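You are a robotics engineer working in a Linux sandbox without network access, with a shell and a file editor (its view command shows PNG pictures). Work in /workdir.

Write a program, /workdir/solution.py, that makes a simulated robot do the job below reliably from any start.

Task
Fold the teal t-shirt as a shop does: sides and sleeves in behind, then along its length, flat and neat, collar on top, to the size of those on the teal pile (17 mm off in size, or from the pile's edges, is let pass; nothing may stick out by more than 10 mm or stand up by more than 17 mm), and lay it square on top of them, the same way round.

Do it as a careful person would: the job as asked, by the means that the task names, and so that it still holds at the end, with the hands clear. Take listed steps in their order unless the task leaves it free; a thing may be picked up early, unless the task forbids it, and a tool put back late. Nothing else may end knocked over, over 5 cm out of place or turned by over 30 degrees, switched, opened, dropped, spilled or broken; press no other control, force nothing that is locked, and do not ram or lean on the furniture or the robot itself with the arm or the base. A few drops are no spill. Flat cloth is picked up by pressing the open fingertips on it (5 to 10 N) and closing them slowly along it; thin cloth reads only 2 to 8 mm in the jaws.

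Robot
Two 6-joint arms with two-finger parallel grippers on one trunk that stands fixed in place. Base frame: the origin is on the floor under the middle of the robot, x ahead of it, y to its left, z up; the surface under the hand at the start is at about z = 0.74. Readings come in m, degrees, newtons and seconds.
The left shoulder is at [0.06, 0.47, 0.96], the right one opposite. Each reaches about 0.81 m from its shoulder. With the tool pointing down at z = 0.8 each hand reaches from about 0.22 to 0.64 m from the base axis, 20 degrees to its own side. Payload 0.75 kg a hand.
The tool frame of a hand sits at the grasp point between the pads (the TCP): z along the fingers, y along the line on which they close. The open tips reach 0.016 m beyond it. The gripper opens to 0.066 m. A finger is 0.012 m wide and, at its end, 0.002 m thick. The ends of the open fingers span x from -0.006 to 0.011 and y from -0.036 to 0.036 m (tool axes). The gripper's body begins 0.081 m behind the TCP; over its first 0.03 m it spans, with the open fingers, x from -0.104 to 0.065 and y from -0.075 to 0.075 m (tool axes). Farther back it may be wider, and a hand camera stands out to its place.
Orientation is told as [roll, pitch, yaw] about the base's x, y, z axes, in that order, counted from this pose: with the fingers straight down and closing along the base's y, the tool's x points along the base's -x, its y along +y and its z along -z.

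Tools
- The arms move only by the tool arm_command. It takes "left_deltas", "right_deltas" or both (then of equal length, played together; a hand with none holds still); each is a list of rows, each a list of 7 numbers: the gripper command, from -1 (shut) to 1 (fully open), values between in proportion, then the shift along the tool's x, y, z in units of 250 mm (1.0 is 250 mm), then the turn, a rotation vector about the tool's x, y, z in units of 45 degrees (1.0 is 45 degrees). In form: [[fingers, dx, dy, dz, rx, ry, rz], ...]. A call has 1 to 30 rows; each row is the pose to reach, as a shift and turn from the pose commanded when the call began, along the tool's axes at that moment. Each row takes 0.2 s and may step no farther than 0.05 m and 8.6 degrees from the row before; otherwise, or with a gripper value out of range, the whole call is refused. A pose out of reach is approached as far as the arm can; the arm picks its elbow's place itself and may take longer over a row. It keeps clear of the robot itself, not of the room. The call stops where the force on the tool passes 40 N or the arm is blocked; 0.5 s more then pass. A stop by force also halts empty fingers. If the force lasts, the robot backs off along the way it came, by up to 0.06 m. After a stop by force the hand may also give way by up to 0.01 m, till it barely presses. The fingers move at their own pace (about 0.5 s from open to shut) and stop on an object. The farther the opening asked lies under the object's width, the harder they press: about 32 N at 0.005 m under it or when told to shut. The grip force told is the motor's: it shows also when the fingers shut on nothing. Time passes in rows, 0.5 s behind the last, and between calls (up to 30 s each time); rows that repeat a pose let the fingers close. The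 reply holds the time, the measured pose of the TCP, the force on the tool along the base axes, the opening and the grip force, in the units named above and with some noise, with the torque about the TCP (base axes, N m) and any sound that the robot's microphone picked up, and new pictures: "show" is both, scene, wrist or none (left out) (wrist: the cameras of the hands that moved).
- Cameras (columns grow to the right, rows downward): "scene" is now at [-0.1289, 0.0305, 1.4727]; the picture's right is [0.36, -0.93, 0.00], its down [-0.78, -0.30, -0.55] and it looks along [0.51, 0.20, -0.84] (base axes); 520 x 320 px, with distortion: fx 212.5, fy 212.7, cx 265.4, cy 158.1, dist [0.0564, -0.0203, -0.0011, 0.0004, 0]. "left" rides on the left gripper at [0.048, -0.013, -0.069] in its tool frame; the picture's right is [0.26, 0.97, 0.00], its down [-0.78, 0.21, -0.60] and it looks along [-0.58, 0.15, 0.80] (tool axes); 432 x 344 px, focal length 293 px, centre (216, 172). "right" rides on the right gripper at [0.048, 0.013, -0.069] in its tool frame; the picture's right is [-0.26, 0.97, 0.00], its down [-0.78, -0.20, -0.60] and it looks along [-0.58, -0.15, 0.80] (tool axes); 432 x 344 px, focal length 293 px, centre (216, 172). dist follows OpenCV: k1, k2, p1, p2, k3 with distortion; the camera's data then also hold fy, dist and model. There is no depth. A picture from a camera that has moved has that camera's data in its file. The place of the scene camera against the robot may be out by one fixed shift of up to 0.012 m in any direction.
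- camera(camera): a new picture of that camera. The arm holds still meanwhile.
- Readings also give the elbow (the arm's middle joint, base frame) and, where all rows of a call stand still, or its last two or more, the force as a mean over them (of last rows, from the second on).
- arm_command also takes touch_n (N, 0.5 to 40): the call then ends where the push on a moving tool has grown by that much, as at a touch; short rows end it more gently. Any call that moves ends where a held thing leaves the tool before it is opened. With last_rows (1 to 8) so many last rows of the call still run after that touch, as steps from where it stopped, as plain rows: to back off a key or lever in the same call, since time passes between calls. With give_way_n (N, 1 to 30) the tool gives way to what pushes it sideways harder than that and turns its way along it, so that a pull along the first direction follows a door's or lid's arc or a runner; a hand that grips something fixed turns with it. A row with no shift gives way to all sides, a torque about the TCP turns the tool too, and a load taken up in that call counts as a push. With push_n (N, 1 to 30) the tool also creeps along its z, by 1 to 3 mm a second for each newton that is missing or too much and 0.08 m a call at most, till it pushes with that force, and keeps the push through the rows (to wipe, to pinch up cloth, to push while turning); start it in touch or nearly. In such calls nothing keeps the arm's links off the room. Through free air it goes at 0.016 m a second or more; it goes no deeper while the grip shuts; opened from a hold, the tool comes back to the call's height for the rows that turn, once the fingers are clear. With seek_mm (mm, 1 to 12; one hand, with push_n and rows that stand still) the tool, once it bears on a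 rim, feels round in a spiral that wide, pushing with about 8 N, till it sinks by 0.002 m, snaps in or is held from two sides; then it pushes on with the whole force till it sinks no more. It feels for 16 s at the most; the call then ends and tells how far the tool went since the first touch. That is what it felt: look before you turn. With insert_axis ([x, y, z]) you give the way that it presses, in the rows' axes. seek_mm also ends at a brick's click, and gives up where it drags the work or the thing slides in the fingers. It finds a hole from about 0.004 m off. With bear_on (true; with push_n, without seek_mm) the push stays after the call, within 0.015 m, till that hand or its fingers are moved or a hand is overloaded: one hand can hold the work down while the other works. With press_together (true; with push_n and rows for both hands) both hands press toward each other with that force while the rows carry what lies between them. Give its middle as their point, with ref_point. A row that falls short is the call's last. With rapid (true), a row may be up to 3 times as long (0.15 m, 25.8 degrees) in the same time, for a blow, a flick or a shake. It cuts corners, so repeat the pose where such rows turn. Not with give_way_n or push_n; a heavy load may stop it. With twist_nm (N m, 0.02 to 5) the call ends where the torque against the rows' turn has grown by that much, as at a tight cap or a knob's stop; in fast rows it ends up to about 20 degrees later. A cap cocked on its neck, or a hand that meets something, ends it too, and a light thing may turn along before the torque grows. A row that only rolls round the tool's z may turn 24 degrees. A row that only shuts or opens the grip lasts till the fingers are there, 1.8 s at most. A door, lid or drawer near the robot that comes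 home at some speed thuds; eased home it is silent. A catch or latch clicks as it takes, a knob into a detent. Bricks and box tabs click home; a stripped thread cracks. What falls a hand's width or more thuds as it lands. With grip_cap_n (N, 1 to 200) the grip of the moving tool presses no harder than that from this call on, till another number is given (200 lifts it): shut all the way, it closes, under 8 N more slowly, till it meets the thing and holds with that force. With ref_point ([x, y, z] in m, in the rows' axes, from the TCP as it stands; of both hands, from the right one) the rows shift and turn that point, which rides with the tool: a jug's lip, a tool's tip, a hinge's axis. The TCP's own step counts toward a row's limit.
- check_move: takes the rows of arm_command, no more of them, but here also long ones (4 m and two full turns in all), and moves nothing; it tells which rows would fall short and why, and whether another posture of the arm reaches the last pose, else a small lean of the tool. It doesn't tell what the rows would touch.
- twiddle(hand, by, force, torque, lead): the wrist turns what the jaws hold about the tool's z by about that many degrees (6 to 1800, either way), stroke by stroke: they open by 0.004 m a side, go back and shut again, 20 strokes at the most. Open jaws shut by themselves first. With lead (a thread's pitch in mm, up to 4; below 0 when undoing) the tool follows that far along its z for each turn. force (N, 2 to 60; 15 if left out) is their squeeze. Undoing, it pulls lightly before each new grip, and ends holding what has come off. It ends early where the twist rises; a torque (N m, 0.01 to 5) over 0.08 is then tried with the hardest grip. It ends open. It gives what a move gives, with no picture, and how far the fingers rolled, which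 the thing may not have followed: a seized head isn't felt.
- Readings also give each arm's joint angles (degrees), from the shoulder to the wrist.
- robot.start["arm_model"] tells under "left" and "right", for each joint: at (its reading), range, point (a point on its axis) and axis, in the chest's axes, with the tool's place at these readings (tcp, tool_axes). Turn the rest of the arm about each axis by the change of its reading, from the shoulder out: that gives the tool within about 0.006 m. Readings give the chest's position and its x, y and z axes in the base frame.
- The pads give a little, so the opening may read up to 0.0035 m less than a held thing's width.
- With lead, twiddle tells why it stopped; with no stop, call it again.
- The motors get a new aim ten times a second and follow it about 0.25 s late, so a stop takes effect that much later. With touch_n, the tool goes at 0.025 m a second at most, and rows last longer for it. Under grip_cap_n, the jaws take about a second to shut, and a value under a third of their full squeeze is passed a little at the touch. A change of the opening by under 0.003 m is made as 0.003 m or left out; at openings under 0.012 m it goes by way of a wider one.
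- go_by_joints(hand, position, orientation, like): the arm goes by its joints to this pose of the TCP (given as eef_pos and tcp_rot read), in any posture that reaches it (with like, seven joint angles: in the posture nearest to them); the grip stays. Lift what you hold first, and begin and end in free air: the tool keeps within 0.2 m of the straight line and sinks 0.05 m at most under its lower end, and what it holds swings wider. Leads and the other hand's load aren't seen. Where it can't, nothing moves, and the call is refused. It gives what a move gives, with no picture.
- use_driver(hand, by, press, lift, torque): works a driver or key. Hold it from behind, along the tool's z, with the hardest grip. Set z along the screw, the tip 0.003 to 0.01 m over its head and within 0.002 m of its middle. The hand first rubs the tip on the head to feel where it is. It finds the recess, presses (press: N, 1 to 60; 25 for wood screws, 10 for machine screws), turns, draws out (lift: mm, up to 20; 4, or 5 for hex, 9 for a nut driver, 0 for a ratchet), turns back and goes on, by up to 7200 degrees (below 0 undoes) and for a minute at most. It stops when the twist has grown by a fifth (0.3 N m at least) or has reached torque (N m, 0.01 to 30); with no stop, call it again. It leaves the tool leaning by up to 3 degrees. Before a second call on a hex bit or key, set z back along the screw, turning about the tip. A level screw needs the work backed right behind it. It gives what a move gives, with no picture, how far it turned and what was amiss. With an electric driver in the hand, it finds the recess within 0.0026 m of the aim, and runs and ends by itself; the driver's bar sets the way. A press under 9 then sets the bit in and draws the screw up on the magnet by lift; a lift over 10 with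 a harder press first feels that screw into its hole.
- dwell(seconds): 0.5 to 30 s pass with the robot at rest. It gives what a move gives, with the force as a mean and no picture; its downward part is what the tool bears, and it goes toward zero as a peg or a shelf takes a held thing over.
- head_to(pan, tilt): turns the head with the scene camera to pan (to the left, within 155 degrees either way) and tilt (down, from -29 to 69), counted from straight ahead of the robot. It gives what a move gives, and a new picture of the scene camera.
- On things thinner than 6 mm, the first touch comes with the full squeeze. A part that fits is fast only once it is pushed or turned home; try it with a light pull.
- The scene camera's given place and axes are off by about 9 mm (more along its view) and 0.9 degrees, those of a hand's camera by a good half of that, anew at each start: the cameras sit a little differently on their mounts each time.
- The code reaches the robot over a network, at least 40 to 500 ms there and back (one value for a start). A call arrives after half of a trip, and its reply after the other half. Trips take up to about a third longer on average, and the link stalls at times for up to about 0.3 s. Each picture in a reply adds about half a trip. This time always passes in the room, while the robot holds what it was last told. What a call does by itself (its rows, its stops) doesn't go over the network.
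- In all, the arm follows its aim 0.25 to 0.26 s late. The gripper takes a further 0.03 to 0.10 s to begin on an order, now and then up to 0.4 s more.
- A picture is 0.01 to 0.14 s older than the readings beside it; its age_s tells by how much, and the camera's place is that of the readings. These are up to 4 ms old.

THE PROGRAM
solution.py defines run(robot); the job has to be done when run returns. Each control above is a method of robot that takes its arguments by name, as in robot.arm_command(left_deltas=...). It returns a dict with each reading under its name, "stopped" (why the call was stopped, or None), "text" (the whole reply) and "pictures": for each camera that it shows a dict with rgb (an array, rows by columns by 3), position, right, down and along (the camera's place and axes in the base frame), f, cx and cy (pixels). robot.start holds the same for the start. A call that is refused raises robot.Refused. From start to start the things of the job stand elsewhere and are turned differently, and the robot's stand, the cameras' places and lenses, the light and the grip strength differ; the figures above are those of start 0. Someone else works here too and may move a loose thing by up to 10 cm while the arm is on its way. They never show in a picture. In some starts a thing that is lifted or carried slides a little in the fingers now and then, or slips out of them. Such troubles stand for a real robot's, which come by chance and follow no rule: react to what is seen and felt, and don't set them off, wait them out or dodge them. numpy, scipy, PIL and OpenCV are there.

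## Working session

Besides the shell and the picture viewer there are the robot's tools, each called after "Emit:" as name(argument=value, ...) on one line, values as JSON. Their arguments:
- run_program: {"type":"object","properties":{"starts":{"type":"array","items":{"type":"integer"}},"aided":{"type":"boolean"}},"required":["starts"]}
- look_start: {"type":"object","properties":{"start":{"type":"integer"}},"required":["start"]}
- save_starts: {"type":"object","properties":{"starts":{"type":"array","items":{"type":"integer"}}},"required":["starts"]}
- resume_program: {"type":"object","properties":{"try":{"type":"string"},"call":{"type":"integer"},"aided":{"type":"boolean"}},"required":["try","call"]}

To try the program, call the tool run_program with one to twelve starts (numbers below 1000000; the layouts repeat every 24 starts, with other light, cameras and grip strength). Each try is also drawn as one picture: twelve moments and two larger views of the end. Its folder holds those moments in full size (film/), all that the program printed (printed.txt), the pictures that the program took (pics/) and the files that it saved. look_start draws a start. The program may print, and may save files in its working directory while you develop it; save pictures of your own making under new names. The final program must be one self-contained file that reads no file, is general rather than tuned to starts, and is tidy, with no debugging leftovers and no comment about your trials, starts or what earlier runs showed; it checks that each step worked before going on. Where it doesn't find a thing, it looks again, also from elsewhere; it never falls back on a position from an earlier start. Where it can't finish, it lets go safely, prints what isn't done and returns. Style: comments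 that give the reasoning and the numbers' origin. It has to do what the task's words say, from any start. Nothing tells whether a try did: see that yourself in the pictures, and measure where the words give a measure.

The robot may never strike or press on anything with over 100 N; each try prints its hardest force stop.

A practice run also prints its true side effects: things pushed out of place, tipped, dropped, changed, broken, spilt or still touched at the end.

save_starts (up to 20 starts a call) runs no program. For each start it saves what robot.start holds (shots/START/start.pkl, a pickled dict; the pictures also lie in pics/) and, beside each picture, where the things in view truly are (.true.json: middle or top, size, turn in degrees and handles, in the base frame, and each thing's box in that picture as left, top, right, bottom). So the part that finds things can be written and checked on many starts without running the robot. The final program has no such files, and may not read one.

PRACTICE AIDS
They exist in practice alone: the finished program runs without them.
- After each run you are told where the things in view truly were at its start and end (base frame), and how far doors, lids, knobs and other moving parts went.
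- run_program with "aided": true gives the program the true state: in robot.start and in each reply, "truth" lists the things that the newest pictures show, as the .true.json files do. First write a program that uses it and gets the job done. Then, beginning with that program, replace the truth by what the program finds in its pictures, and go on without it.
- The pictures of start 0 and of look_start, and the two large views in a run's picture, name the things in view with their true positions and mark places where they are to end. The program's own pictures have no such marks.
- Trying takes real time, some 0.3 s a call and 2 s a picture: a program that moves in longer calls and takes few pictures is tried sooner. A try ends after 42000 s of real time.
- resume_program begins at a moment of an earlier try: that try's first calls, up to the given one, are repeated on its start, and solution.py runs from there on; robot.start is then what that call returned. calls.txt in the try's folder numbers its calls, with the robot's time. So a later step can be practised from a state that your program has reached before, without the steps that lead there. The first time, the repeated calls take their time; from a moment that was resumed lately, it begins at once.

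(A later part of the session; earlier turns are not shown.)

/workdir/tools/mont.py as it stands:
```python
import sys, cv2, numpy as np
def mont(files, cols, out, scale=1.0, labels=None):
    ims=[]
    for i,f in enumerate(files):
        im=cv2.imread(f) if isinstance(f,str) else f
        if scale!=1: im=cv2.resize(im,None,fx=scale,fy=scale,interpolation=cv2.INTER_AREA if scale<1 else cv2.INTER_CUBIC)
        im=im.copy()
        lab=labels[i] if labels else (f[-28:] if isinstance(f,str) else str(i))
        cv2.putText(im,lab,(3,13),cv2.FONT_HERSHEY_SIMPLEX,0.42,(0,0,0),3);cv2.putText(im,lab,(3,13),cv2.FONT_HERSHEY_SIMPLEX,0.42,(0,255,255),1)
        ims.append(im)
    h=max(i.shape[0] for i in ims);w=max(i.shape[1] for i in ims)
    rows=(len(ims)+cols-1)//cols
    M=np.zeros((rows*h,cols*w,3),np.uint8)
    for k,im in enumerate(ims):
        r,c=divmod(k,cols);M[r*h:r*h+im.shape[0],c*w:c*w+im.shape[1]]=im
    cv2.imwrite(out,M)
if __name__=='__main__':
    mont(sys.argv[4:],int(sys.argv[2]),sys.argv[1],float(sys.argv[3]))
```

```bash
cd /workdir; for d in runs/065_start*; do echo "== $d"; grep -E "variant|HALF|MISHAP|TROUBLE|OVERHANG|TELL (laid|squared|patted|end)|SLABS|SHOVE|NO WAY|FIX|SIGHT|PAT " $d/log.txt | cut -c1-200 | sed 's/variant \([0-9]*\).*/variant \1/'; done | head -150
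```

```text
== runs/065_start144
variant 6
HALF 0.4377625396412602 [0.1055, 0.2468] [62.0, 67.0, 62.0, 61.0, 63.0, 64.0, 67.0, 72.0, 73.0] 0.0
HALFOK True
SLABS fetched [(0.375, -0.197, -4.0), (0.379, -0.207, -3.0)]
SIGHT F(0.379,-0.202,2.3)
TELL laid [0.375, -0.197, 0.792] -94.0 [[-110, -83, 23], [91, -86, 20], [83, 83, 14], [-113, 80, 15]] 0.843
SLABS laid [(0.375, -0.197, -4.0), (0.379, -0.207, -3.0)]
OVERHANG [9.0, -14.0, 3.0, 14.0] [-5.0, -8.0]
FIX (np.float64(0.01175543824411212), np.float64(0.006414613506786208), -1.1498363289928286)
TELL squared [0.375, -0.197, 0.792] -94.0 [[-109, -83, 24], [91, -87, 18], [85, 82, 13], [-112, 81, 17]] 0.842
SLABS squared [(0.375, -0.197, -4.0), (0.379, -0.207, -3.0)]
OVERHANG [8.0, -14.0, 1.0, 14.0] [-7.0, -9.0]
PAT 0.03 0.04 15 [-0.2, 1.0, 2.7] 40
PAT 0.03 -0.04 14 [-0.1, 0.2, 2.6] 35
PAT -0.02 0 12 [-0.5, 1.1, 1.3] 35
PAT -0.095 0.04 13 [1.0, 0.6, 0.8] 36
PAT -0.095 -0.04 13 [0.1, -0.6, 1.8] 35
OVERHANG [12.0, -13.0, 1.0, 16.0] [-8.0, -9.0]
TELL patted [0.375, -0.197, 0.792] -94.0 [[-114, -84, 14], [90, -91, 17], [86, 78, 10], [-115, 80, 13]] 0.837
SHOVE -90 F(0.451,-0.391,-3.9) F(0.408,-0.394,-13.2)
NO WAY 0 [0.2458, -0.4066, 0.751] 0.058233262017938124 169.26154285278906
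TROUBLE the pile is not back in its place
== runs/065_start145
variant 8
MISHAP pinch_open_side the cloth does not come into the fingers
HALF 0.43949031723816295 [0.1078, 0.2447] [77.0, 77.0, 73.0, 67.0, 71.0, 70.0, 72.0, 72.0, 72.0] 0.0
HALFOK True
SLABS fetched [(0.373, -0.195, -1.0), (0.378, -0.203, 0.0)]
SIGHT F(0.374,-0.177,0.1)
TELL laid [0.373, -0.195, 0.792] -91.0 [[-112, 84, 17], [-117, -85, 21], [79, -87, 7], [69, 99, 6]] 0.841
SLABS laid [(0.373, -0.195, -1.0), (0.378, -0.203, 0.0)]
OVERHANG [14.0, -12.0, 2.0, 5.0] [-1.0, -3.0]
FIX (np.float64(0.013203854228495182), np.float64(0.0019521246478408152), -0.9069344211305351)
TELL squared [0.373, -0.195, 0.792] -91.0 [[-110, 84, 19], [-115, -87, 19], [85, -89, 6], [68, 100, 5]] 0.836
SLABS squared [(0.373, -0.195, -1.0), (0.378, -0.203, 0.0)]
OVERHANG [13.0, -13.0, 2.0, 9.0] [-3.0, -3.0]
PAT 0.03 0.04 12 [-0.1, -0.4, 2.3] 34
PAT 0.03 -0.04 12 [0.0, 0.1, 2.6] 34
PAT -0.02 0 12 [0.4, -0.2, 2.4] 34
PAT -0.095 0.04 13 [0.8, 0.9, 0.7] 39
PAT -0.095 -0.04 11 [-0.3, 0.3, 2.0] 39
OVERHANG [14.0, -12.0, 2.0, 10.0] [-4.0, -4.0]
TELL patted [0.373, -0.195, 0.792] -91.0 [[-111, 83, 20], [-119, -88, 14], [86, -93, 7], [67, 100, 6]] 0.841
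SHOVE -90 F(0.484,-0.444,-0.9) F(0.442,-0.449,-8.4)
SHOVE 0 F(0.505,-0.485,-1.0) F(0.437,-0.498,-152.4)
SHOVE 90 F(0.506,-0.527,-122.6) F(0.515,-0.472,0.6)
SLABS home [(0.51, -0.467, 1.0), (0.516, -0.472, 2.0), (0.514, -0.467, 0.0)]
TELL end [0.51, -0.467, 0.792] -89.0 [[-111, 83, 18], [-121, -88, 11], [84, -93, 7], [71, 100, 9]] 0.842
== runs/065_start146
variant 10
HALF 0.4459106503538613 [0.1264, 0.2473] [71.0, 73.0, 68.0, 62.0, 61.0, 59.0, 65.0, 68.0, 70.0] 0.0
HALFOK True
SLABS fetched [(0.381, -0.184, 3.0)]
SIGHT F(0.382,-0.185,4.1)
TELL laid [0.381, -0.184, 0.792] -87.0 [[-118, 89, 15], [-110, -81, 23], [81, -69, 18], [84, 101, 4]] 0.838
SLABS laid [(0.381, -0.184, 3.0)]
OVERHANG [14.0, -10.0, 10.0, 6.0] [2.0, 1.0]
FIX (np.float64(0.012037419145731358), np.float64(-0.0015977764588018528), -0.6033247487785209)
TELL squared [0.381, -0.184, 0.792] -87.0 [[-117, 88, 20], [-109, -82, 23], [83, -73, 15], [85, 101, 4]] 0.836
SLABS squared [(0.381, -0.184, 3.0)]
OVERHANG [11.0, -10.0, 11.0, 9.0] [1.0, 0.0]
PAT 0.03 0.04 13 [0.6, 0.8, 2.3] 34
PAT 0.03 -0.04 14 [-0.7, 0.9, 2.0] 32
PAT -0.02 0 13 [0.2, 0.5, 2.3] 31
PAT -0.095 0.04 12 [0.7, 0.2, 0.1] 31
PAT -0.095 -0.04 11 [0.0, 0.2, 2.7] 31
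OVERHANG [14.0, -10.0, 11.0, 10.0] [1.0, -0.0]
TELL patted [0.381, -0.184, 0.792] -87.0 [[-119, 88, 14], [-115, -83, 16], [81, -74, 12], [79, 106, -3]] 0.833
SHOVE -90 F(0.366,-0.430,-15.3) F(0.357,-0.428,-18.8)
SHOVE -90 F(0.357,-0.593,-27.2) F(0.314,-0.570,-31.3)
NO WAY 0 [0.174, -0.5035, 0.751] 0.050511852151076765 -156.59165985351677
TROUBLE the pile is not back in its place
== runs/065_start147
variant 7
MISHAP pinch_open_side the cloth does not come into the fingers
HALF 0.43638274301021024 [0.1124, 0.2424] [87.0, 80.0, 70.0, 69.0, 75.0, 74.0, 72.0, 76.0, 75.0] 0.0
HALFOK True
SLABS fetched [(0.376, -0.199, 4.0), (0.383, -0.201, 6.0)]
SIGHT F(0.386,-0.209,6.9)
TELL laid [0.376, -0.199, 0.792] -86.0 [[-120, -86, 27], [64, -112, 8], [72, 99, 2], [-109, 73, 21]] 0.846
SLABS laid [(0.376, -0.199, 4.0), (0.383, -0.201, 6.0)]
OVERHANG [17.0, -17.0, 10.0, 17.0] [-3.0, -6.0]
TELL squared [0.373, -0.186, 0.792] -84.0 [[-110, 72, 23], [-121, -87, 25], [65, -108, 6], [80, 95, 5]] 0.845
SLABS squared [(0.373, -0.186, 6.0)]
OVERHANG [15.0, -19.0, 26.0, 2.0] [12.0, 7.0]
PAT 0.03 0.04 11 [0.3, -1.6, 4.5] 39
PAT 0.03 -0.04 11 [-1.1, -0.6, 3.2] 39
PAT -0.02 0 10 [-0.2, 0.0, 3.4] 38
PAT -0.095 0.04 9 [0.4, 0.1, 1.0] 36
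PAT -0.095 -0.04 9 [0.5, -0.3, 1.2] 36
OVERHANG [16.0, -17.0, 23.0, 4.0] [10.0, 6.0]
TELL patted [0.373, -0.186, 0.792] -84.0 [[-95, 83, 11], [-125, -86, 13], [67, -112, 4], [83, 93, 4]] 0.838
SHOVE -90 F(0.425,-0.440,13.1) F(0.418,-0.451,3.1)
SHOVE -90 F(0.442,-0.524,16.0) F(0.436,-0.546,3.8)
SHOVE 90 F(0.442,-0.524,13.2) F(0.437,-0.545,6.6)
SHOVE 90 F(0.442,-0.524,15.5) F(0.437,-0.543,8.3)
SHOVE 90 F(0.442,-0.524,16.0) F(0.437,-0.544,8.2)
SHOVE 90 F(0.442,-0.524,16.0) F(0.437,-0.543,8.4)
SLABS home [(0.432, -0.523, 11.0), (0.44, -0.519, 13.0), (0.443, -0.518, 11.0)]
TELL end [0.432, -0.523, 0.792] -79.0 [[-95, 82, 11], [-124, -88, 14], [68, -112, 4], [82, 93, 5]] 0.838
== runs/065_start148
variant 4
HALF 0.4434714517922263 [0.1054, 0.242] [67.0, 64.0, 61.0, 54.0, 58.0, 61.0, 66.0, 66.0, 67.0] 0.0
HALFOK False
SLABS fetched [(0.367, -0.196, 6.0), (0.374, -0.197, 7.0)]
SIGHT F(0.357,-0.154,6.3)
TELL laid [0.367, -0.196, 0.792] -84.0 [[-114, 85, 18], [-120, -73, 27], [97, -73, 2], [60, 99, 10]] 0.842
SLABS laid [(0.367, -0.196, 6.0), (0.374, -0.197, 7.0)]
OVERHANG [19.0, -12.0, -8.0, 12.0] [-10.0, -8.0]
FIX (np.float64(0.015390058037053081), np.float64(0.009304627261958949), 0.7867372483474381)
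SLABS squared [(0.374, -0.197, 7.0)]
OVERHANG [13.0, -12.0, -5.0, 10.0] [-8.0, -7.0]
PAT 0.03 0.04 13 [-0.7, 0.7, 2.2] 37
PAT 0.03 -0.04 12 [1.0, 0.4, 2.2] 37
PAT -0.02 0 13 [0.9, 0.0, 1.3] 37
PAT -0.095 0.04 13 [0.0, -0.2, 2.4] 34
PAT -0.095 -0.04 12 [-0.3, 1.0, 2.0] 32
OVERHANG [15.0, -11.0, -4.0, 11.0] [-8.0, -10.0]
TELL patted [0.367, -0.196, 0.792] -84.0 [[-117, 87, 16], [-123, -79, 19], [105, -68, 0], [63, 103, 8]] 0.834
SHOVE -90 F(0.496,-0.429,10.4) F(0.449,-0.460,-19.7)
SHOVE 0 F(0.553,-0.517,12.1) F(0.457,-0.469,-24.6)
TROUBLE the pile is not back in its place
== runs/065_start149
variant 2
HALF 0.44942181222567035 [0.1134, 0.2474] [71.0, 74.0, 71.0, 68.0, 69.0, 70.0, 73.0, 74.0, 76.0] 0.0
HALFOK True
SLABS fetched [(0.37, -0.188, 4.0), (0.376, -0.191, 6.0)]
SIGHT F(0.366,-0.175,5.8)
TELL laid [0.37, -0.188, 0.792] -86.0 [[-106, 80, 18], [-113, -80, 20], [85, -95, 6], [77, 110, -13]] 0.84
SLABS laid [(0.37, -0.188, 4.0), (0.376, -0.191, 6.0)]
OVERHANG [12.0, -11.0, 11.0, 22.0] [-6.0, -5.0]
FIX (np.float64(0.011548361759770288), np.float64(0.005224750604201947), 0.38720972529155884)
TELL squared [0.37, -0.188, 0.792] -86.0 [[-104, 80, 19], [-105, -90, 9], [87, -94, 6], [77, 110, -12]] 0.84
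SLABS squared [(0.37, -0.188, 4.0), (0.376, -0.191, 6.0)]
OVERHANG [10.0, -11.0, 11.0, 20.0] [-5.0, -4.0]
PAT 0.03 0.04 14 [-0.4, 1.4, 3.0] 38
PAT 0.03 -0.04 14 [1.3, 0.7, 2.1] 38
PAT -0.02 0 12 [-0.1, -0.4, 2.3] 38
PAT -0.095 0.04 12 [0.5, 0.7, 1.5] 35
PAT -0.095 -0.04 13 [-0.7, 0.0, 1.3] 33
OVERHANG [13.0, -9.0, 9.0, 20.0] [-6.0, -5.0]
TELL patted [0.37, -0.188, 0.792] -86.0 [[-113, 72, 10], [-116, -81, 12], [87, -96, 8], [74, 107, -21]] 0.835
SHOVE -90 F(0.386,-0.442,10.1) F(0.401,-0.452,9.8)
SHOVE -90 F(0.398,-0.652,13.8) F(0.427,-0.665,12.5)
NO WAY 90 [0.5116, -0.784, 0.751] -0.017542560685445685 -140.58657253403052
SLABS home [(0.419, -0.648, 14.0), (0.426, -0.649, 14.0), (0.43, -0.637, 13.0)]
TELL end [0.419, -0.648, 0.792] -76.0 [[-113, 73, 10], [-118, -80, 12], [86, -98, 8], [85, 80, 15]] 0.835
== runs/065_start150
variant 3
```

```bash
cd /workdir && cat tools/u3.py tools/u4.py tools/pics.py tools/core.py tools/u1.py
```

```text
exec(open('tools/core.py').read())
import re
def hullish(V,f,h):
    os_=V.patches(grid_round(f.origin,0.16,0.001),h); os_=[o for o in os_ if (np.abs(f.of(o.mean(0)))<(0.12,0.1)).all()]
    return np.concatenate(os_)
ims=[];labs=[]
def draw(W,g,h,lab):
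    u,v=np.meshgrid(np.arange(0.15,-0.15,-0.0008),np.arange(0.13,-0.13,-0.0008),indexing='ij'); G=g.origin+u[...,None]*g.along+v[...,None]*g.across
    im=np.ascontiguousarray(np.clip(W.colours(G,h)*1.3,0,255).astype(np.uint8)[...,::-1])
    for m,c in ((0,(0,255,255)),(0.01,(0,0,255))):
        cv2.rectangle(im,(round((0.13-0.0945-m)/0.0008),round((0.15-0.1145-m)/0.0008)),(round((0.13+0.0945+m)/0.0008),round((0.15+0.1145+m)/0.0008)),c,1)
    ims.append(im); labs.append(lab)
for run in sys.argv[1].split(','):
  for s,L in logs(run):
    corr=pickle.load(open(f'/workdir/runs/{run}_start{s}/state.pkl','rb'))[0]
    k=[i for i,(t,r,_) in enumerate(L) if 'turn_onto_pile' in t]
    if not k: continue
    downs=[i for i,(t,r,_) in enumerate(L) if 'look_down' in t and 'right' in (r.get('pictures') or {})]
    b=[i for i in downs if i<k[0]][-1]; after=[i for i in downs if i>k[-1]]
    if not after: continue
    V=View(L[b][1]['pictures']['right'],corr['right']); p=true_pile(L[b:]); f=Frame(np.array(p['centre'][:2]),direction(p['yaw']+90))
    o=hullish(V,f,0.052)
    (l,ln),(r_,rn)=(edge(o,sg*f.across,f.origin,0.08) for sg in (1,-1)); g=Frame((l+r_)/2,-left_of(unit(ln-rn)))
    q=g.of(o)[:,0]; g=g.moved((q.min()+q.max())/2)
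    size=np.array([np.ptp(q),(l-r_)@g.across])
    if len(sys.argv)>2: draw(V,g,0.052,f'{s} pile')
    for a in after:
        W=View(L[a][1]['pictures']['right'],corr['right']); o2=hullish(W,f,0.075); q=g.of(o2)
        pl=np.arange(-0.1,0.101,0.025)
        print(s,a,'pile',np.round(1000*size),np.round(1000*f.of(g.origin)),round(f.turn_to(g),1),'top',round(1000*(true_shirt(L[a][1])['top_z']-0.802)),'ends',np.round(1000*(np.array([-q[:,0].min(),q[:,0].max()])-0.1145)),'L',np.round(1000*(g.rim(o2,1,pl)-0.0945)).astype(int),'R',np.round(1000*(g.rim(o2,-1,pl)-0.0945)).astype(int))
        draw(W,g,0.075,f'{run} {s}.{a}')
mont(ims,min(6,len(ims)),'/tmp/a.png',1.0,labs)
exec(open('tools/core.py').read())
import re
ims=[];labs=[]
for run in sys.argv[1].split(','):
  for s,L in logs(run,list(map(int,sys.argv[2].split(','))) if len(sys.argv)>2 else None):
    corr=pickle.load(open(f'/workdir/runs/{run}_start{s}/state.pkl','rb'))[0]
    downs=[i for i,(t,r,_) in enumerate(L) if 'look_down' in t and 'right' in (r.get('pictures') or {})]
    def last(p): 
        k=[i for i,(t,r,_) in enumerate(L) if re.search(p,t)]; k=[i for i in downs if k and i>k[-1]]; return k[0] if k else None
    for name,i,h,sg in (('strip',last('fold_far_side'),0.01,-1),('stage',last(r'job\.stage'),0.015,1),('laid',last('turn_onto_pile'),0.075,1)):
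        if i is None: continue
        V=View(L[i][1]['pictures']['right'],corr['right']); T=true_shirt(L[i][1]); c=np.array(T['corners'])[:,:2]; m=c.mean(0)
        up=unit(np.array(T['neck'][:2])-m); g=Frame(m,up)
        o=np.concatenate([o for o in V.patches(grid_round(m,0.27,0.001),h) if (np.abs(g.of(o.mean(0)))<(0.12,0.09)).all()])
        if name=='strip': g=g.moved(0.1)
        (l,ln),(r_,rn)=(edge(o,k*g.across,g.origin,0.08) for k in (1,-1)); g=Frame((l+r_)/2,-left_of(unit(ln-rn)))
        g=g.moved(g.of(o)[:,0].max()); pl=-np.arange(0.04,0.39 if name=='strip' else 0.23,0.03)
        a,b=g.rim(o,1,pl),g.rim(o,-1,pl)
        if name!='laid': a,b=b,a
        print(s,name,'len',round(1000*np.ptp(g.of(o)[:,0])),'W',np.round(1000*(a+b)).astype(int),'near',np.round(1000*b).astype(int))
        u,v=np.meshgrid(np.arange(0.02,-0.27,-0.001),np.arange(0.125,-0.125,-0.001)*(1 if name=='laid' else -1),indexing='ij'); G=g.origin+u[...,None]*g.along+v[...,None]*g.across
        im=np.ascontiguousarray(np.clip(V.colours(G,h)*1.3,0,255).astype(np.uint8)[...,::-1]); cv2.rectangle(im,(30,20),(219,249),(0,255,255),1); ims.append(im); labs.append(f'{s} {name} {round(1000*(T["top_z"]-(0.802 if name=="laid" else 0.74)))}')
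mont(ims,min(6,len(ims)),'/tmp/a.png',1.0,labs)
# pics.py out cols scale run cam tagregex[:k] [starts]   -> montage of pictures in log.pkl; cam 'top' = rectified scene
import sys,pickle,re,glob,os,cv2,numpy as np
sys.path.insert(0,'/workdir/tools')
from mont import mont
from vw import topv
out,cols,scale,run=sys.argv[1],int(sys.argv[2]),float(sys.argv[3]),sys.argv[4]
specs=sys.argv[5].split(',')
ds=sorted(glob.glob(f'/workdir/runs/{run}_start*'),key=lambda d:int(d.split('start')[-1]))
if len(sys.argv)>6: ds=[f'/workdir/runs/{run}_start{s}' for s in sys.argv[6].split(',')]
box=list(map(float,os.environ.get('BOX','0.18,0.72,-0.29,0.29').split(',')))
crop=os.environ.get('CROP')
ims=[];labs=[]
for d in ds:
    try: L=pickle.load(open(d+'/log.pkl','rb'))
    except Exception as e: continue
    v=open(d+'/log.txt').readline().split()[1:2]
    for sp in specs:
        cam,tag,*k=sp.split(':')
        c={'top':'scene','s':'scene','l':'left','r':'right','tl':'left','tr':'right'}[cam]
        hits=[(t,r['pictures'][c]) for t,r,_ in L if re.search(tag,t) and c in (r.get('pictures') or {})]
        if k:
            try: hits=[hits[int(k[0])]]
            except IndexError: hits=[]
        if not hits and len(specs)>1 and ims: ims.append(np.zeros_like(ims[-1])); labs.append('')
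        for t,p in hits:
            p=dict(p); p['rgb']=np.ascontiguousarray(p['rgb'][...,::-1])
            if cam[0]=='t': im=topv(p,float(os.environ.get('Z',0.745)),*box,res=0.002/scale)
            else:
                im=p['rgb']
                if crop: x0,y0,x1,y1=map(int,crop.split(',')); im=im[y0:y1,x0:x1]
                im=cv2.resize(im,None,fx=scale,fy=scale,interpolation=cv2.INTER_AREA if scale<1 else cv2.INTER_CUBIC)
            ims.append(im); labs.append(f"s{d.split('start')[-1]} v{''.join(v)} {t}")
mont(ims,cols,out,1.0,labs)
import glob,pickle,numpy as np,cv2,sys
sys.path.insert(0,'/workdir/tools')
from mont import mont
for f in sorted(glob.glob('/workdir/src/[a-y]_*.py')): exec(compile(open(f).read(),f,'exec'))
def logs(run,starts=None):
    for d in sorted(glob.glob(f'/workdir/runs/{run}_start*'),key=lambda d:int(d.split('start')[-1])):
        s=int(d.split('start')[-1])
        if starts and s not in starts: continue
        try: yield s,pickle.load(open(d+'/log.pkl','rb'))
        except FileNotFoundError: pass
def things(r):
    t = r.get('truth'); return (t['things'] if isinstance(t, dict) else t) or []
def true_shirt(r):
    t = [x for x in things(r) if x['name'] == 'teal t-shirt']; return t[0] if t else None
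def true_pile(L):
    for _,r,_ in L:
        for x in things(r):
            if x['name'].startswith('folded') and x['centre'][2]>0.785: return x
def pose_of(r,h):
    R=tool_axes(r[h+'_tcp_rot']); return Pose(np.array(r[h+'_eef_pos'])+TIP*R[:,2],R)
np.set_printoptions(precision=4,suppress=True,linewidth=200)
import sys,pickle,glob,numpy as np
sys.path.insert(0,'/workdir/tools')
from core import *
for run in sys.argv[1:]:
  for d in sorted(glob.glob(f'/workdir/runs/{run}*')):
    L=pickle.load(open(d+'/log.pkl','rb')); print('==',d)
    for i,(tag,r,c) in enumerate(L):
        if 'shove' not in tag or 'stand_back' in tag: continue
        t=r.get('truth'); t=(t['things'] if isinstance(t,dict) else t) or []
        S=sorted([x for x in t if x['name'].startswith('fold')],key=lambda x:-x['centre'][2])
        if not S: continue
        f=Frame(np.array(S[0]['centre'][:2]),direction(S[0]['yaw']+90))
        R=tool_axes(r['right_tcp_rot']); tip=np.array(r['right_eef_pos'])+TIP*R[:,2]
        fs=[tip+s*0.034*R[:,1] for s in (1,-1)]
        print(i,[(x['centre'][0],x['centre'][1],x['yaw']+90) for x in S],'fing',[np.round(1000*np.r_[f.of(p),p[2]-0.74]).astype(int).tolist() for p in fs],'yaw',r['right_tcp_rot'][2],r['right_contact_force'])
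```

```bash
cd /workdir && for d in runs/065_start15[0-5]; do echo "== $d"; grep -E "variant|HALF|MISHAP|TROUBLE|OVERHANG|TELL (laid|squared|patted|end)|SLABS|SHOVE|NO WAY|FIX|SIGHT" $d/log.txt | cut -c1-200 | sed 's/variant \([0-9]*\).*/variant \1/'; done; python3 tools/u3.py 065
```

```text
== runs/065_start150
variant 3
HALF 0.4466614978506852 [0.1133, 0.2467] [71.0, 72.0, 69.0, 64.0, 70.0, 71.0, 74.0, 77.0, 78.0] 0.0
HALFOK True
SLABS fetched [(0.372, -0.202, 6.0), (0.379, -0.203, 9.0)]
SIGHT F(0.381,-0.213,5.7)
TELL laid [0.372, -0.202, 0.792] -84.0 [[-129, 78, 29], [-115, -91, 13], [79, -81, 18], [54, 95, 9]] 0.84
SLABS laid [(0.372, -0.202, 6.0), (0.379, -0.203, 9.0)]
OVERHANG [21.0, -17.0, -5.0, 9.0] [-7.0, -5.0]
TELL squared [0.371, -0.196, 0.792] -88.0 [[-128, 80, 29], [-116, -90, 12], [78, -80, 17], [54, 95, 9]] 0.84
SLABS squared [(0.371, -0.196, 2.0), (0.378, -0.197, 5.0)]
OVERHANG [19.0, -15.0, 4.0, 6.0] [-3.0, 6.0]
OVERHANG [21.0, -14.0, 2.0, 5.0] [-3.0, 5.0]
TELL patted [0.371, -0.196, 0.792] -88.0 [[-133, 78, 18], [-118, -90, 9], [73, -90, 17], [53, 97, 9]] 0.835
SHOVE -90 F(0.470,-0.400,32.9) F(0.462,-0.400,31.0)
SLABS home [(0.461, -0.396, 28.0), (0.465, -0.4, 29.0), (0.467, -0.396, 30.0)]
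TELL end [0.461, -0.396, 0.792] -62.0 [[-132, 79, 18], [-119, -88, 9], [72, -90, 16], [55, 97, 8]] 0.835
== runs/065_start151
variant 5
HALF 0.45512294342441284 [0.1135, 0.2464] [78.0, 78.0, 76.0, 72.0, 74.0, 81.0, 83.0, 83.0, 85.0] 0.0
HALFOK True
SLABS fetched [(0.38, -0.19, 1.0), (0.384, -0.193, 2.0)]
SIGHT F(0.389,-0.199,7.9)
TELL laid [0.38, -0.19, 0.792] -89.0 [[-120, 85, 20], [-109, -89, 14], [87, -92, 7], [56, 108, 5]] 0.839
SLABS laid [(0.38, -0.19, 1.0), (0.384, -0.193, 2.0)]
OVERHANG [16.0, -11.0, 8.0, 20.0] [-6.0, -10.0]
TELL squared [0.388, -0.18, 0.792] -94.0 [[-109, -89, 14], [88, -91, 6], [77, 83, 11], [-119, 86, 20]] 0.839
SLABS squared [(0.388, -0.18, -4.0)]
OVERHANG [7.0, -0.0, 15.0, 13.0] [-0.0, 8.0]
OVERHANG [7.0, 1.0, 12.0, 15.0] [-2.0, 6.0]
TELL patted [0.388, -0.18, 0.792] -94.0 [[-110, -89, 11], [87, -90, 7], [78, 82, 10], [-122, 85, 13]] 0.837
SHOVE -90 F(0.406,-0.440,-12.0) F(0.392,-0.454,-16.7)
SHOVE -90 F(0.410,-0.641,-22.4) F(0.388,-0.572,-24.1)
TROUBLE the pile is not back in its place
== runs/065_start152
variant 11
MISHAP pinch_open_side the cloth does not come into the fingers
HALF 0.44226063525826825 [0.1131, 0.251] [60.0, 63.0, 62.0, 59.0, 64.0, 66.0, 66.0, 66.0, 67.0] 0.0
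HALFOK True
TROUBLE the pile does not slide
== runs/065_start153
variant 9
HALF 0.4469670929371691 [0.1153, 0.2485] [72.0, 71.0, 69.0, 69.0, 68.0, 71.0, 75.0, 80.0, 81.0] 0.0
HALFOK True
SLABS fetched [(0.379, -0.181, 3.0)]
SIGHT F(0.384,-0.181,5.4)
TELL laid [0.379, -0.181, 0.792] -87.0 [[-109, 90, 15], [-110, -84, 26], [90, -92, 11], [89, 85, 4]] 0.84
SLABS laid [(0.379, -0.181, 3.0)]
OVERHANG [9.0, -9.0, 3.0, 9.0] [-3.0, -1.0]
TELL squared [0.378, -0.176, 0.792] -88.0 [[-109, 90, 16], [-110, -84, 26], [91, -93, 10], [89, 85, 4]] 0.84
SLABS squared [(0.378, -0.176, 2.0)]
OVERHANG [10.0, -9.0, 10.0, 5.0] [2.0, 5.0]
OVERHANG [11.0, -5.0, 6.0, 5.0] [1.0, 3.0]
TELL patted [0.378, -0.176, 0.792] -88.0 [[-112, 88, 14], [-116, -84, 5], [94, -94, 9], [91, 85, 4]] 0.835
SHOVE -90 F(0.462,-0.442,-19.3) F(0.363,-0.407,-32.0)
SHOVE 0 F(0.544,-0.592,-29.9) F(0.564,-0.568,-30.0)
NO WAY -90 [0.6389, -0.4565, 0.751] -0.02936410416938695 126.04058563168569
SLABS home []
== runs/065_start154
variant 1
HALF 0.44355904653350636 [0.1166, 0.2481] [69.0, 67.0, 59.0, 48.0, 60.0, 67.0, 71.0, 76.0, 80.0] 0.0
HALFOK False
SLABS fetched [(0.378, -0.183, 2.0)]
SIGHT F(0.390,-0.189,6.1)
TELL laid [0.378, -0.183, 0.792] -88.0 [[-112, 84, 14], [-106, -91, 23], [85, -113, 13], [87, 83, 9]] 0.836
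SLABS laid [(0.378, -0.183, 2.0)]
OVERHANG [9.0, -3.0, 7.0, 32.0] [-12.0, -9.0]
TELL squared [0.378, -0.175, 0.792] -88.0 [[-111, 86, 16], [-105, -91, 23], [91, -104, 15], [87, 83, 9]] 0.836
SLABS squared [(0.378, -0.175, 2.0)]
OVERHANG [8.0, -2.0, 15.0, 20.0] [-2.0, 0.0]
OVERHANG [11.0, -0.0, 12.0, 22.0] [-5.0, -1.0]
TELL patted [0.378, -0.175, 0.792] -88.0 [[-113, 85, 13], [-114, -91, 8], [89, -107, 13], [90, 81, 12]] 0.833
SHOVE -90 F(0.399,-0.419,-29.8) F(0.353,-0.397,-37.0)
NO WAY 0 [0.2055, -0.3367, 0.751] 0.05402965641279485 151.9025080041835
TROUBLE the pile is not back in its place
== runs/065_start155
variant 0
HALF 0.4402525591759233 [0.1098, 0.2471] [70.0, 70.0, 67.0, 62.0, 66.0, 66.0, 67.0, 66.0, 70.0] 0.0
HALFOK True
MISHAP fold_length a corner is not where it was seen
SLABS fetched [(0.376, -0.204, 3.0), (0.382, -0.205, 5.0)]
SIGHT F(0.379,-0.189,5.2)
TELL laid [0.376, -0.204, 0.792] -86.0 [[-128, -80, 27], [66, -114, 8], [94, 63, 13], [-105, 92, 18]] 0.839
SLABS laid [(0.376, -0.204, 4.0), (0.382, -0.205, 5.0)]
OVERHANG [23.0, -12.0, -4.0, 24.0] [-14.0, -8.0]
FIX (np.float64(0.017239647622257555), np.float64(0.01150045389504194), 2.686324441646032)
TELL squared [0.376, -0.204, 0.792] -86.0 [[-116, -93, 17], [74, -110, 9], [95, 68, 10], [-104, 90, 21]] 0.838
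SLABS squared [(0.376, -0.204, 4.0), (0.382, -0.205, 5.0)]
OVERHANG [16.0, -8.0, -1.0, 21.0] [-11.0, -8.0]
OVERHANG [18.0, -7.0, -1.0, 23.0] [-12.0, -9.0]
TELL patted [0.376, -0.204, 0.792] -86.0 [[-123, -91, 16], [75, -112, 8], [88, 75, 10], [-107, 91, 17]] 0.835
SHOVE -90 F(0.353,-0.382,8.0) F(0.362,-0.382,6.6)
SLABS home [(0.364, -0.381, 6.0), (0.371, -0.377, 6.0), (0.374, -0.357, 8.0)]
TELL end [0.364, -0.381, 0.792] -84.0 [[-108, 89, 18], [-123, -93, 15], [75, -115, 6], [88, 74, 11]] 0.836
144 73 pile [225. 183.] [  3. -11.] 6.1 top 41 ends [  9. -11.] L [ -3  -5  -2   2   5   8  11  -3 -34] R [ -5  -1   3   5   6  10   8   7 -14]
144 80 pile [225. 183.] [  3. -11.] 6.1 top 40 ends [  8. -11.] L [ -4  -4  -2   1   5   7   8   3 -35] R [ -5  -1   3   5   6  10   9   8 -14]
144 95 pile [225. 183.] [  3. -11.] 6.1 top 35 ends [12. -9.] L [ -8  -4  -2   2   6   7   7   1 -35] R [ -5   0   4   6   8  10  11  11 -15]
145 95 pile [221. 180.] [-0. 12.] 0.6 top 39 ends [ 15. -10.] L [ -7  -5  -4  -2   1   6  10   4 -36] R [ -7  -8  -9  -7  -2   0   0  -6 -42]
145 103 pile [221. 180.] [-0. 12.] 0.6 top 34 ends [ 13. -11.] L [ -6  -5  -4  -2   4   5   9   3 -38] R [ -7  -7  -7  -4   0   3   4  -2 -40]
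145 119 pile [221. 180.] [-0. 12.] 0.6 top 39 ends [ 15. -10.] L [ -7  -5  -4  -1   1   8   9   3 -37] R [ -7  -7  -5  -2   2   5   5   0 -35]
146 77 pile [227. 184.] [-0. -7.] 0.6 top 36 ends [15. -8.] L [  3   2   4   7  10  13  19  11 -30] R [-11 -10  -8  -6  -2   0  -1  -7 -36]
146 85 pile [227. 184.] [-0. -7.] 0.6 top 34 ends [12. -8.] L [  4   3   4   7  10  13  19  11 -32] R [ -9  -9  -7  -7   0   4   3  -7 -37]
146 101 pile [227. 184.] [-0. -7.] 0.6 top 31 ends [14. -7.] L [  3   3   4   7  10  13  19  14 -28] R [-11 -11  -7  -5   1   5   4  -8 -37]
147 111 pile [218. 176.] [  5. -16.] 2.9 top 44 ends [ 15. -11.] L [-14  -7  -6   0   3  14  15  -1 -42] R [ -6  -8  -3  -2   8  13   7   5 -46]
147 120 pile [218. 176.] [  5. -16.] 2.9 top 43 ends [ 13. -13.] L [ -1   3   8  13  18  33  28  12 -30] R [-17 -18 -15 -16  -8  -3  -3 -12 -62]
147 136 pile [218. 176.] [  5. -16.] 2.9 top 36 ends [ 14. -11.] L [ -1   3  10  15  21  30  26  12 -44] R [-16 -17 -13 -13  -6  -3  -1  -9 -63]
148 77 pile [225. 171.] [-7. 33.] 0.7 top 40 ends [20. -9.] L [ -6 -10 -14 -19 -24 -26   2   0 -29] R [-19 -11  -6  -2   0   0   2  -5 -42]
148 85 pile [225. 171.] [-7. 33.] 0.7 top 37 ends [14. -9.] L [  1  -4  -8 -13 -18 -21   4   5 -30] R [-15  -9  -4  -1  -1  -2   1  -3 -43]
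148 101 pile [225. 171.] [-7. 33.] 0.7 top 32 ends [16. -8.] L [ -7 -11 -15 -19 -24 -24   7   6 -30] R [-16  -8  -3   0   0   0   2  -3 -43]
149 77 pile [222. 180.] [-6.  8.] 0.7 top 38 ends [11. -7.] L [ -4  -1   0   3   4  13  19   8 -26] R [ -5  -2   0   3  10  15  17   8 -19]
149 85 pile [222. 180.] [-6.  8.] 0.7 top 38 ends [ 8. -7.] L [ -5   0   1   4   7  14  19   8 -37] R [ -5  -2   0   4  10  15  16   8 -20]
149 101 pile [222. 180.] [-6.  8.] 0.7 top 33 ends [11. -6.] L [ -7   0   2   4   7  14  17   2 -35] R [ -6  -2   1   4  10  15  15  10 -16]
150 90 pile [219. 177.] [  4. -17.] 0.0 top 38 ends [ 19. -12.] L [ -6  -5  -3  -2  -3   0   1 -10 -38] R [ -7  -5  -4  -1   3   4  -8 -12 -44]
150 99 pile [219. 177.] [  4. -17.] 0.0 top 38 ends [18. -9.] L [  9   7   7   5   4   4   5  -9 -28] R [-22 -18 -13  -9  -3  -1  -4  -9 -46]
150 115 pile [219. 177.] [  4. -17.] 0.0 top 33 ends [20. -9.] L [  5   8   8   6   5   5   5  -9 -27] R [-21 -17 -13  -8  -3  -2  -4  -9 -47]
151 77 pile [227. 183.] [  8. -14.] 6.4 top 37 ends [17. -7.] L [  0  -1   2   7  10  12  14  -5 -32] R [  0  10  15  15  14  14  15  14 -18]
151 86 pile [227. 183.] [  8. -14.] 6.4 top 37 ends [7. 2.] L [20 18 15 16 17 19 19 12 -3] R [-19  -8  -3  -3   1   5   8   8 -20]
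151 102 pile [227. 183.] [  8. -14.] 6.4 top 35 ends [7. 3.] L [17 16 15 17 16 17 17 12 -4] R [-19  -7  -1   1   5   7  10   9 -17]
153 77 pile [219. 177.] [ 2. -5.] 1.5 top 38 ends [ 6. -6.] L [  2   0  -2   4   6  10   9  -8 -35] R [ -9  -6  -4   0   2   3   4   2 -23]
153 86 pile [219. 177.] [ 2. -5.] 1.5 top 38 ends [ 8. -4.] L [  9   7   4   4   8  16  12  -6 -28] R [-15 -12  -9  -6  -4  -1   0  -2 -27]
153 102 pile [219. 177.] [ 2. -5.] 1.5 top 33 ends [ 9. -1.] L [  7   6   4   9  11  12  11  -5 -21] R [-16 -11  -8  -5  -2  -2   0  -1 -23]
154 77 pile [229. 184.] [ 12. -12.] 3.7 top 34 ends [10. -2.] L [ -1  -1  -2   2   8  12  15  -4 -30] R [ 1  6  9 12 16 20 24 28 10]
154 86 pile [229. 184.] [ 12. -12.] 3.7 top 34 ends [ 9. -1.] L [  9   8   7  11  15  20  23   3 -19] R [-6 -3  0  1  5 11 13 15  8]
154 102 pile [229. 184.] [ 12. -12.] 3.7 top 31 ends [12.  1.] L [ 7  4  7 11 16 18 19  9 -5] R [-8 -2  0  3  9 13 16 17 -1]
155 92 pile [220. 178.] [ 2. 10.] 1.3 top 37 ends [22. -8.] L [ -2  -2  -3  -1   0   1   3  -3 -41] R [ -2   2   5   8  14  19  20   9 -42]
155 100 pile [220. 178.] [ 2. 10.] 1.3 top 36 ends [15. -5.] L [ -3  -2  -3  -1   1   3   5  -3 -32] R [ -1   3   6   9  14  17  14  15 -42]
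155 116 pile [220. 178.] [ 2. 10.] 1.3 top 33 ends [17. -4.] L [ -4  -4  -2   0   0   4   6  -3 -33] R [  0   4   8  10  15  19  17  18 -42]
```

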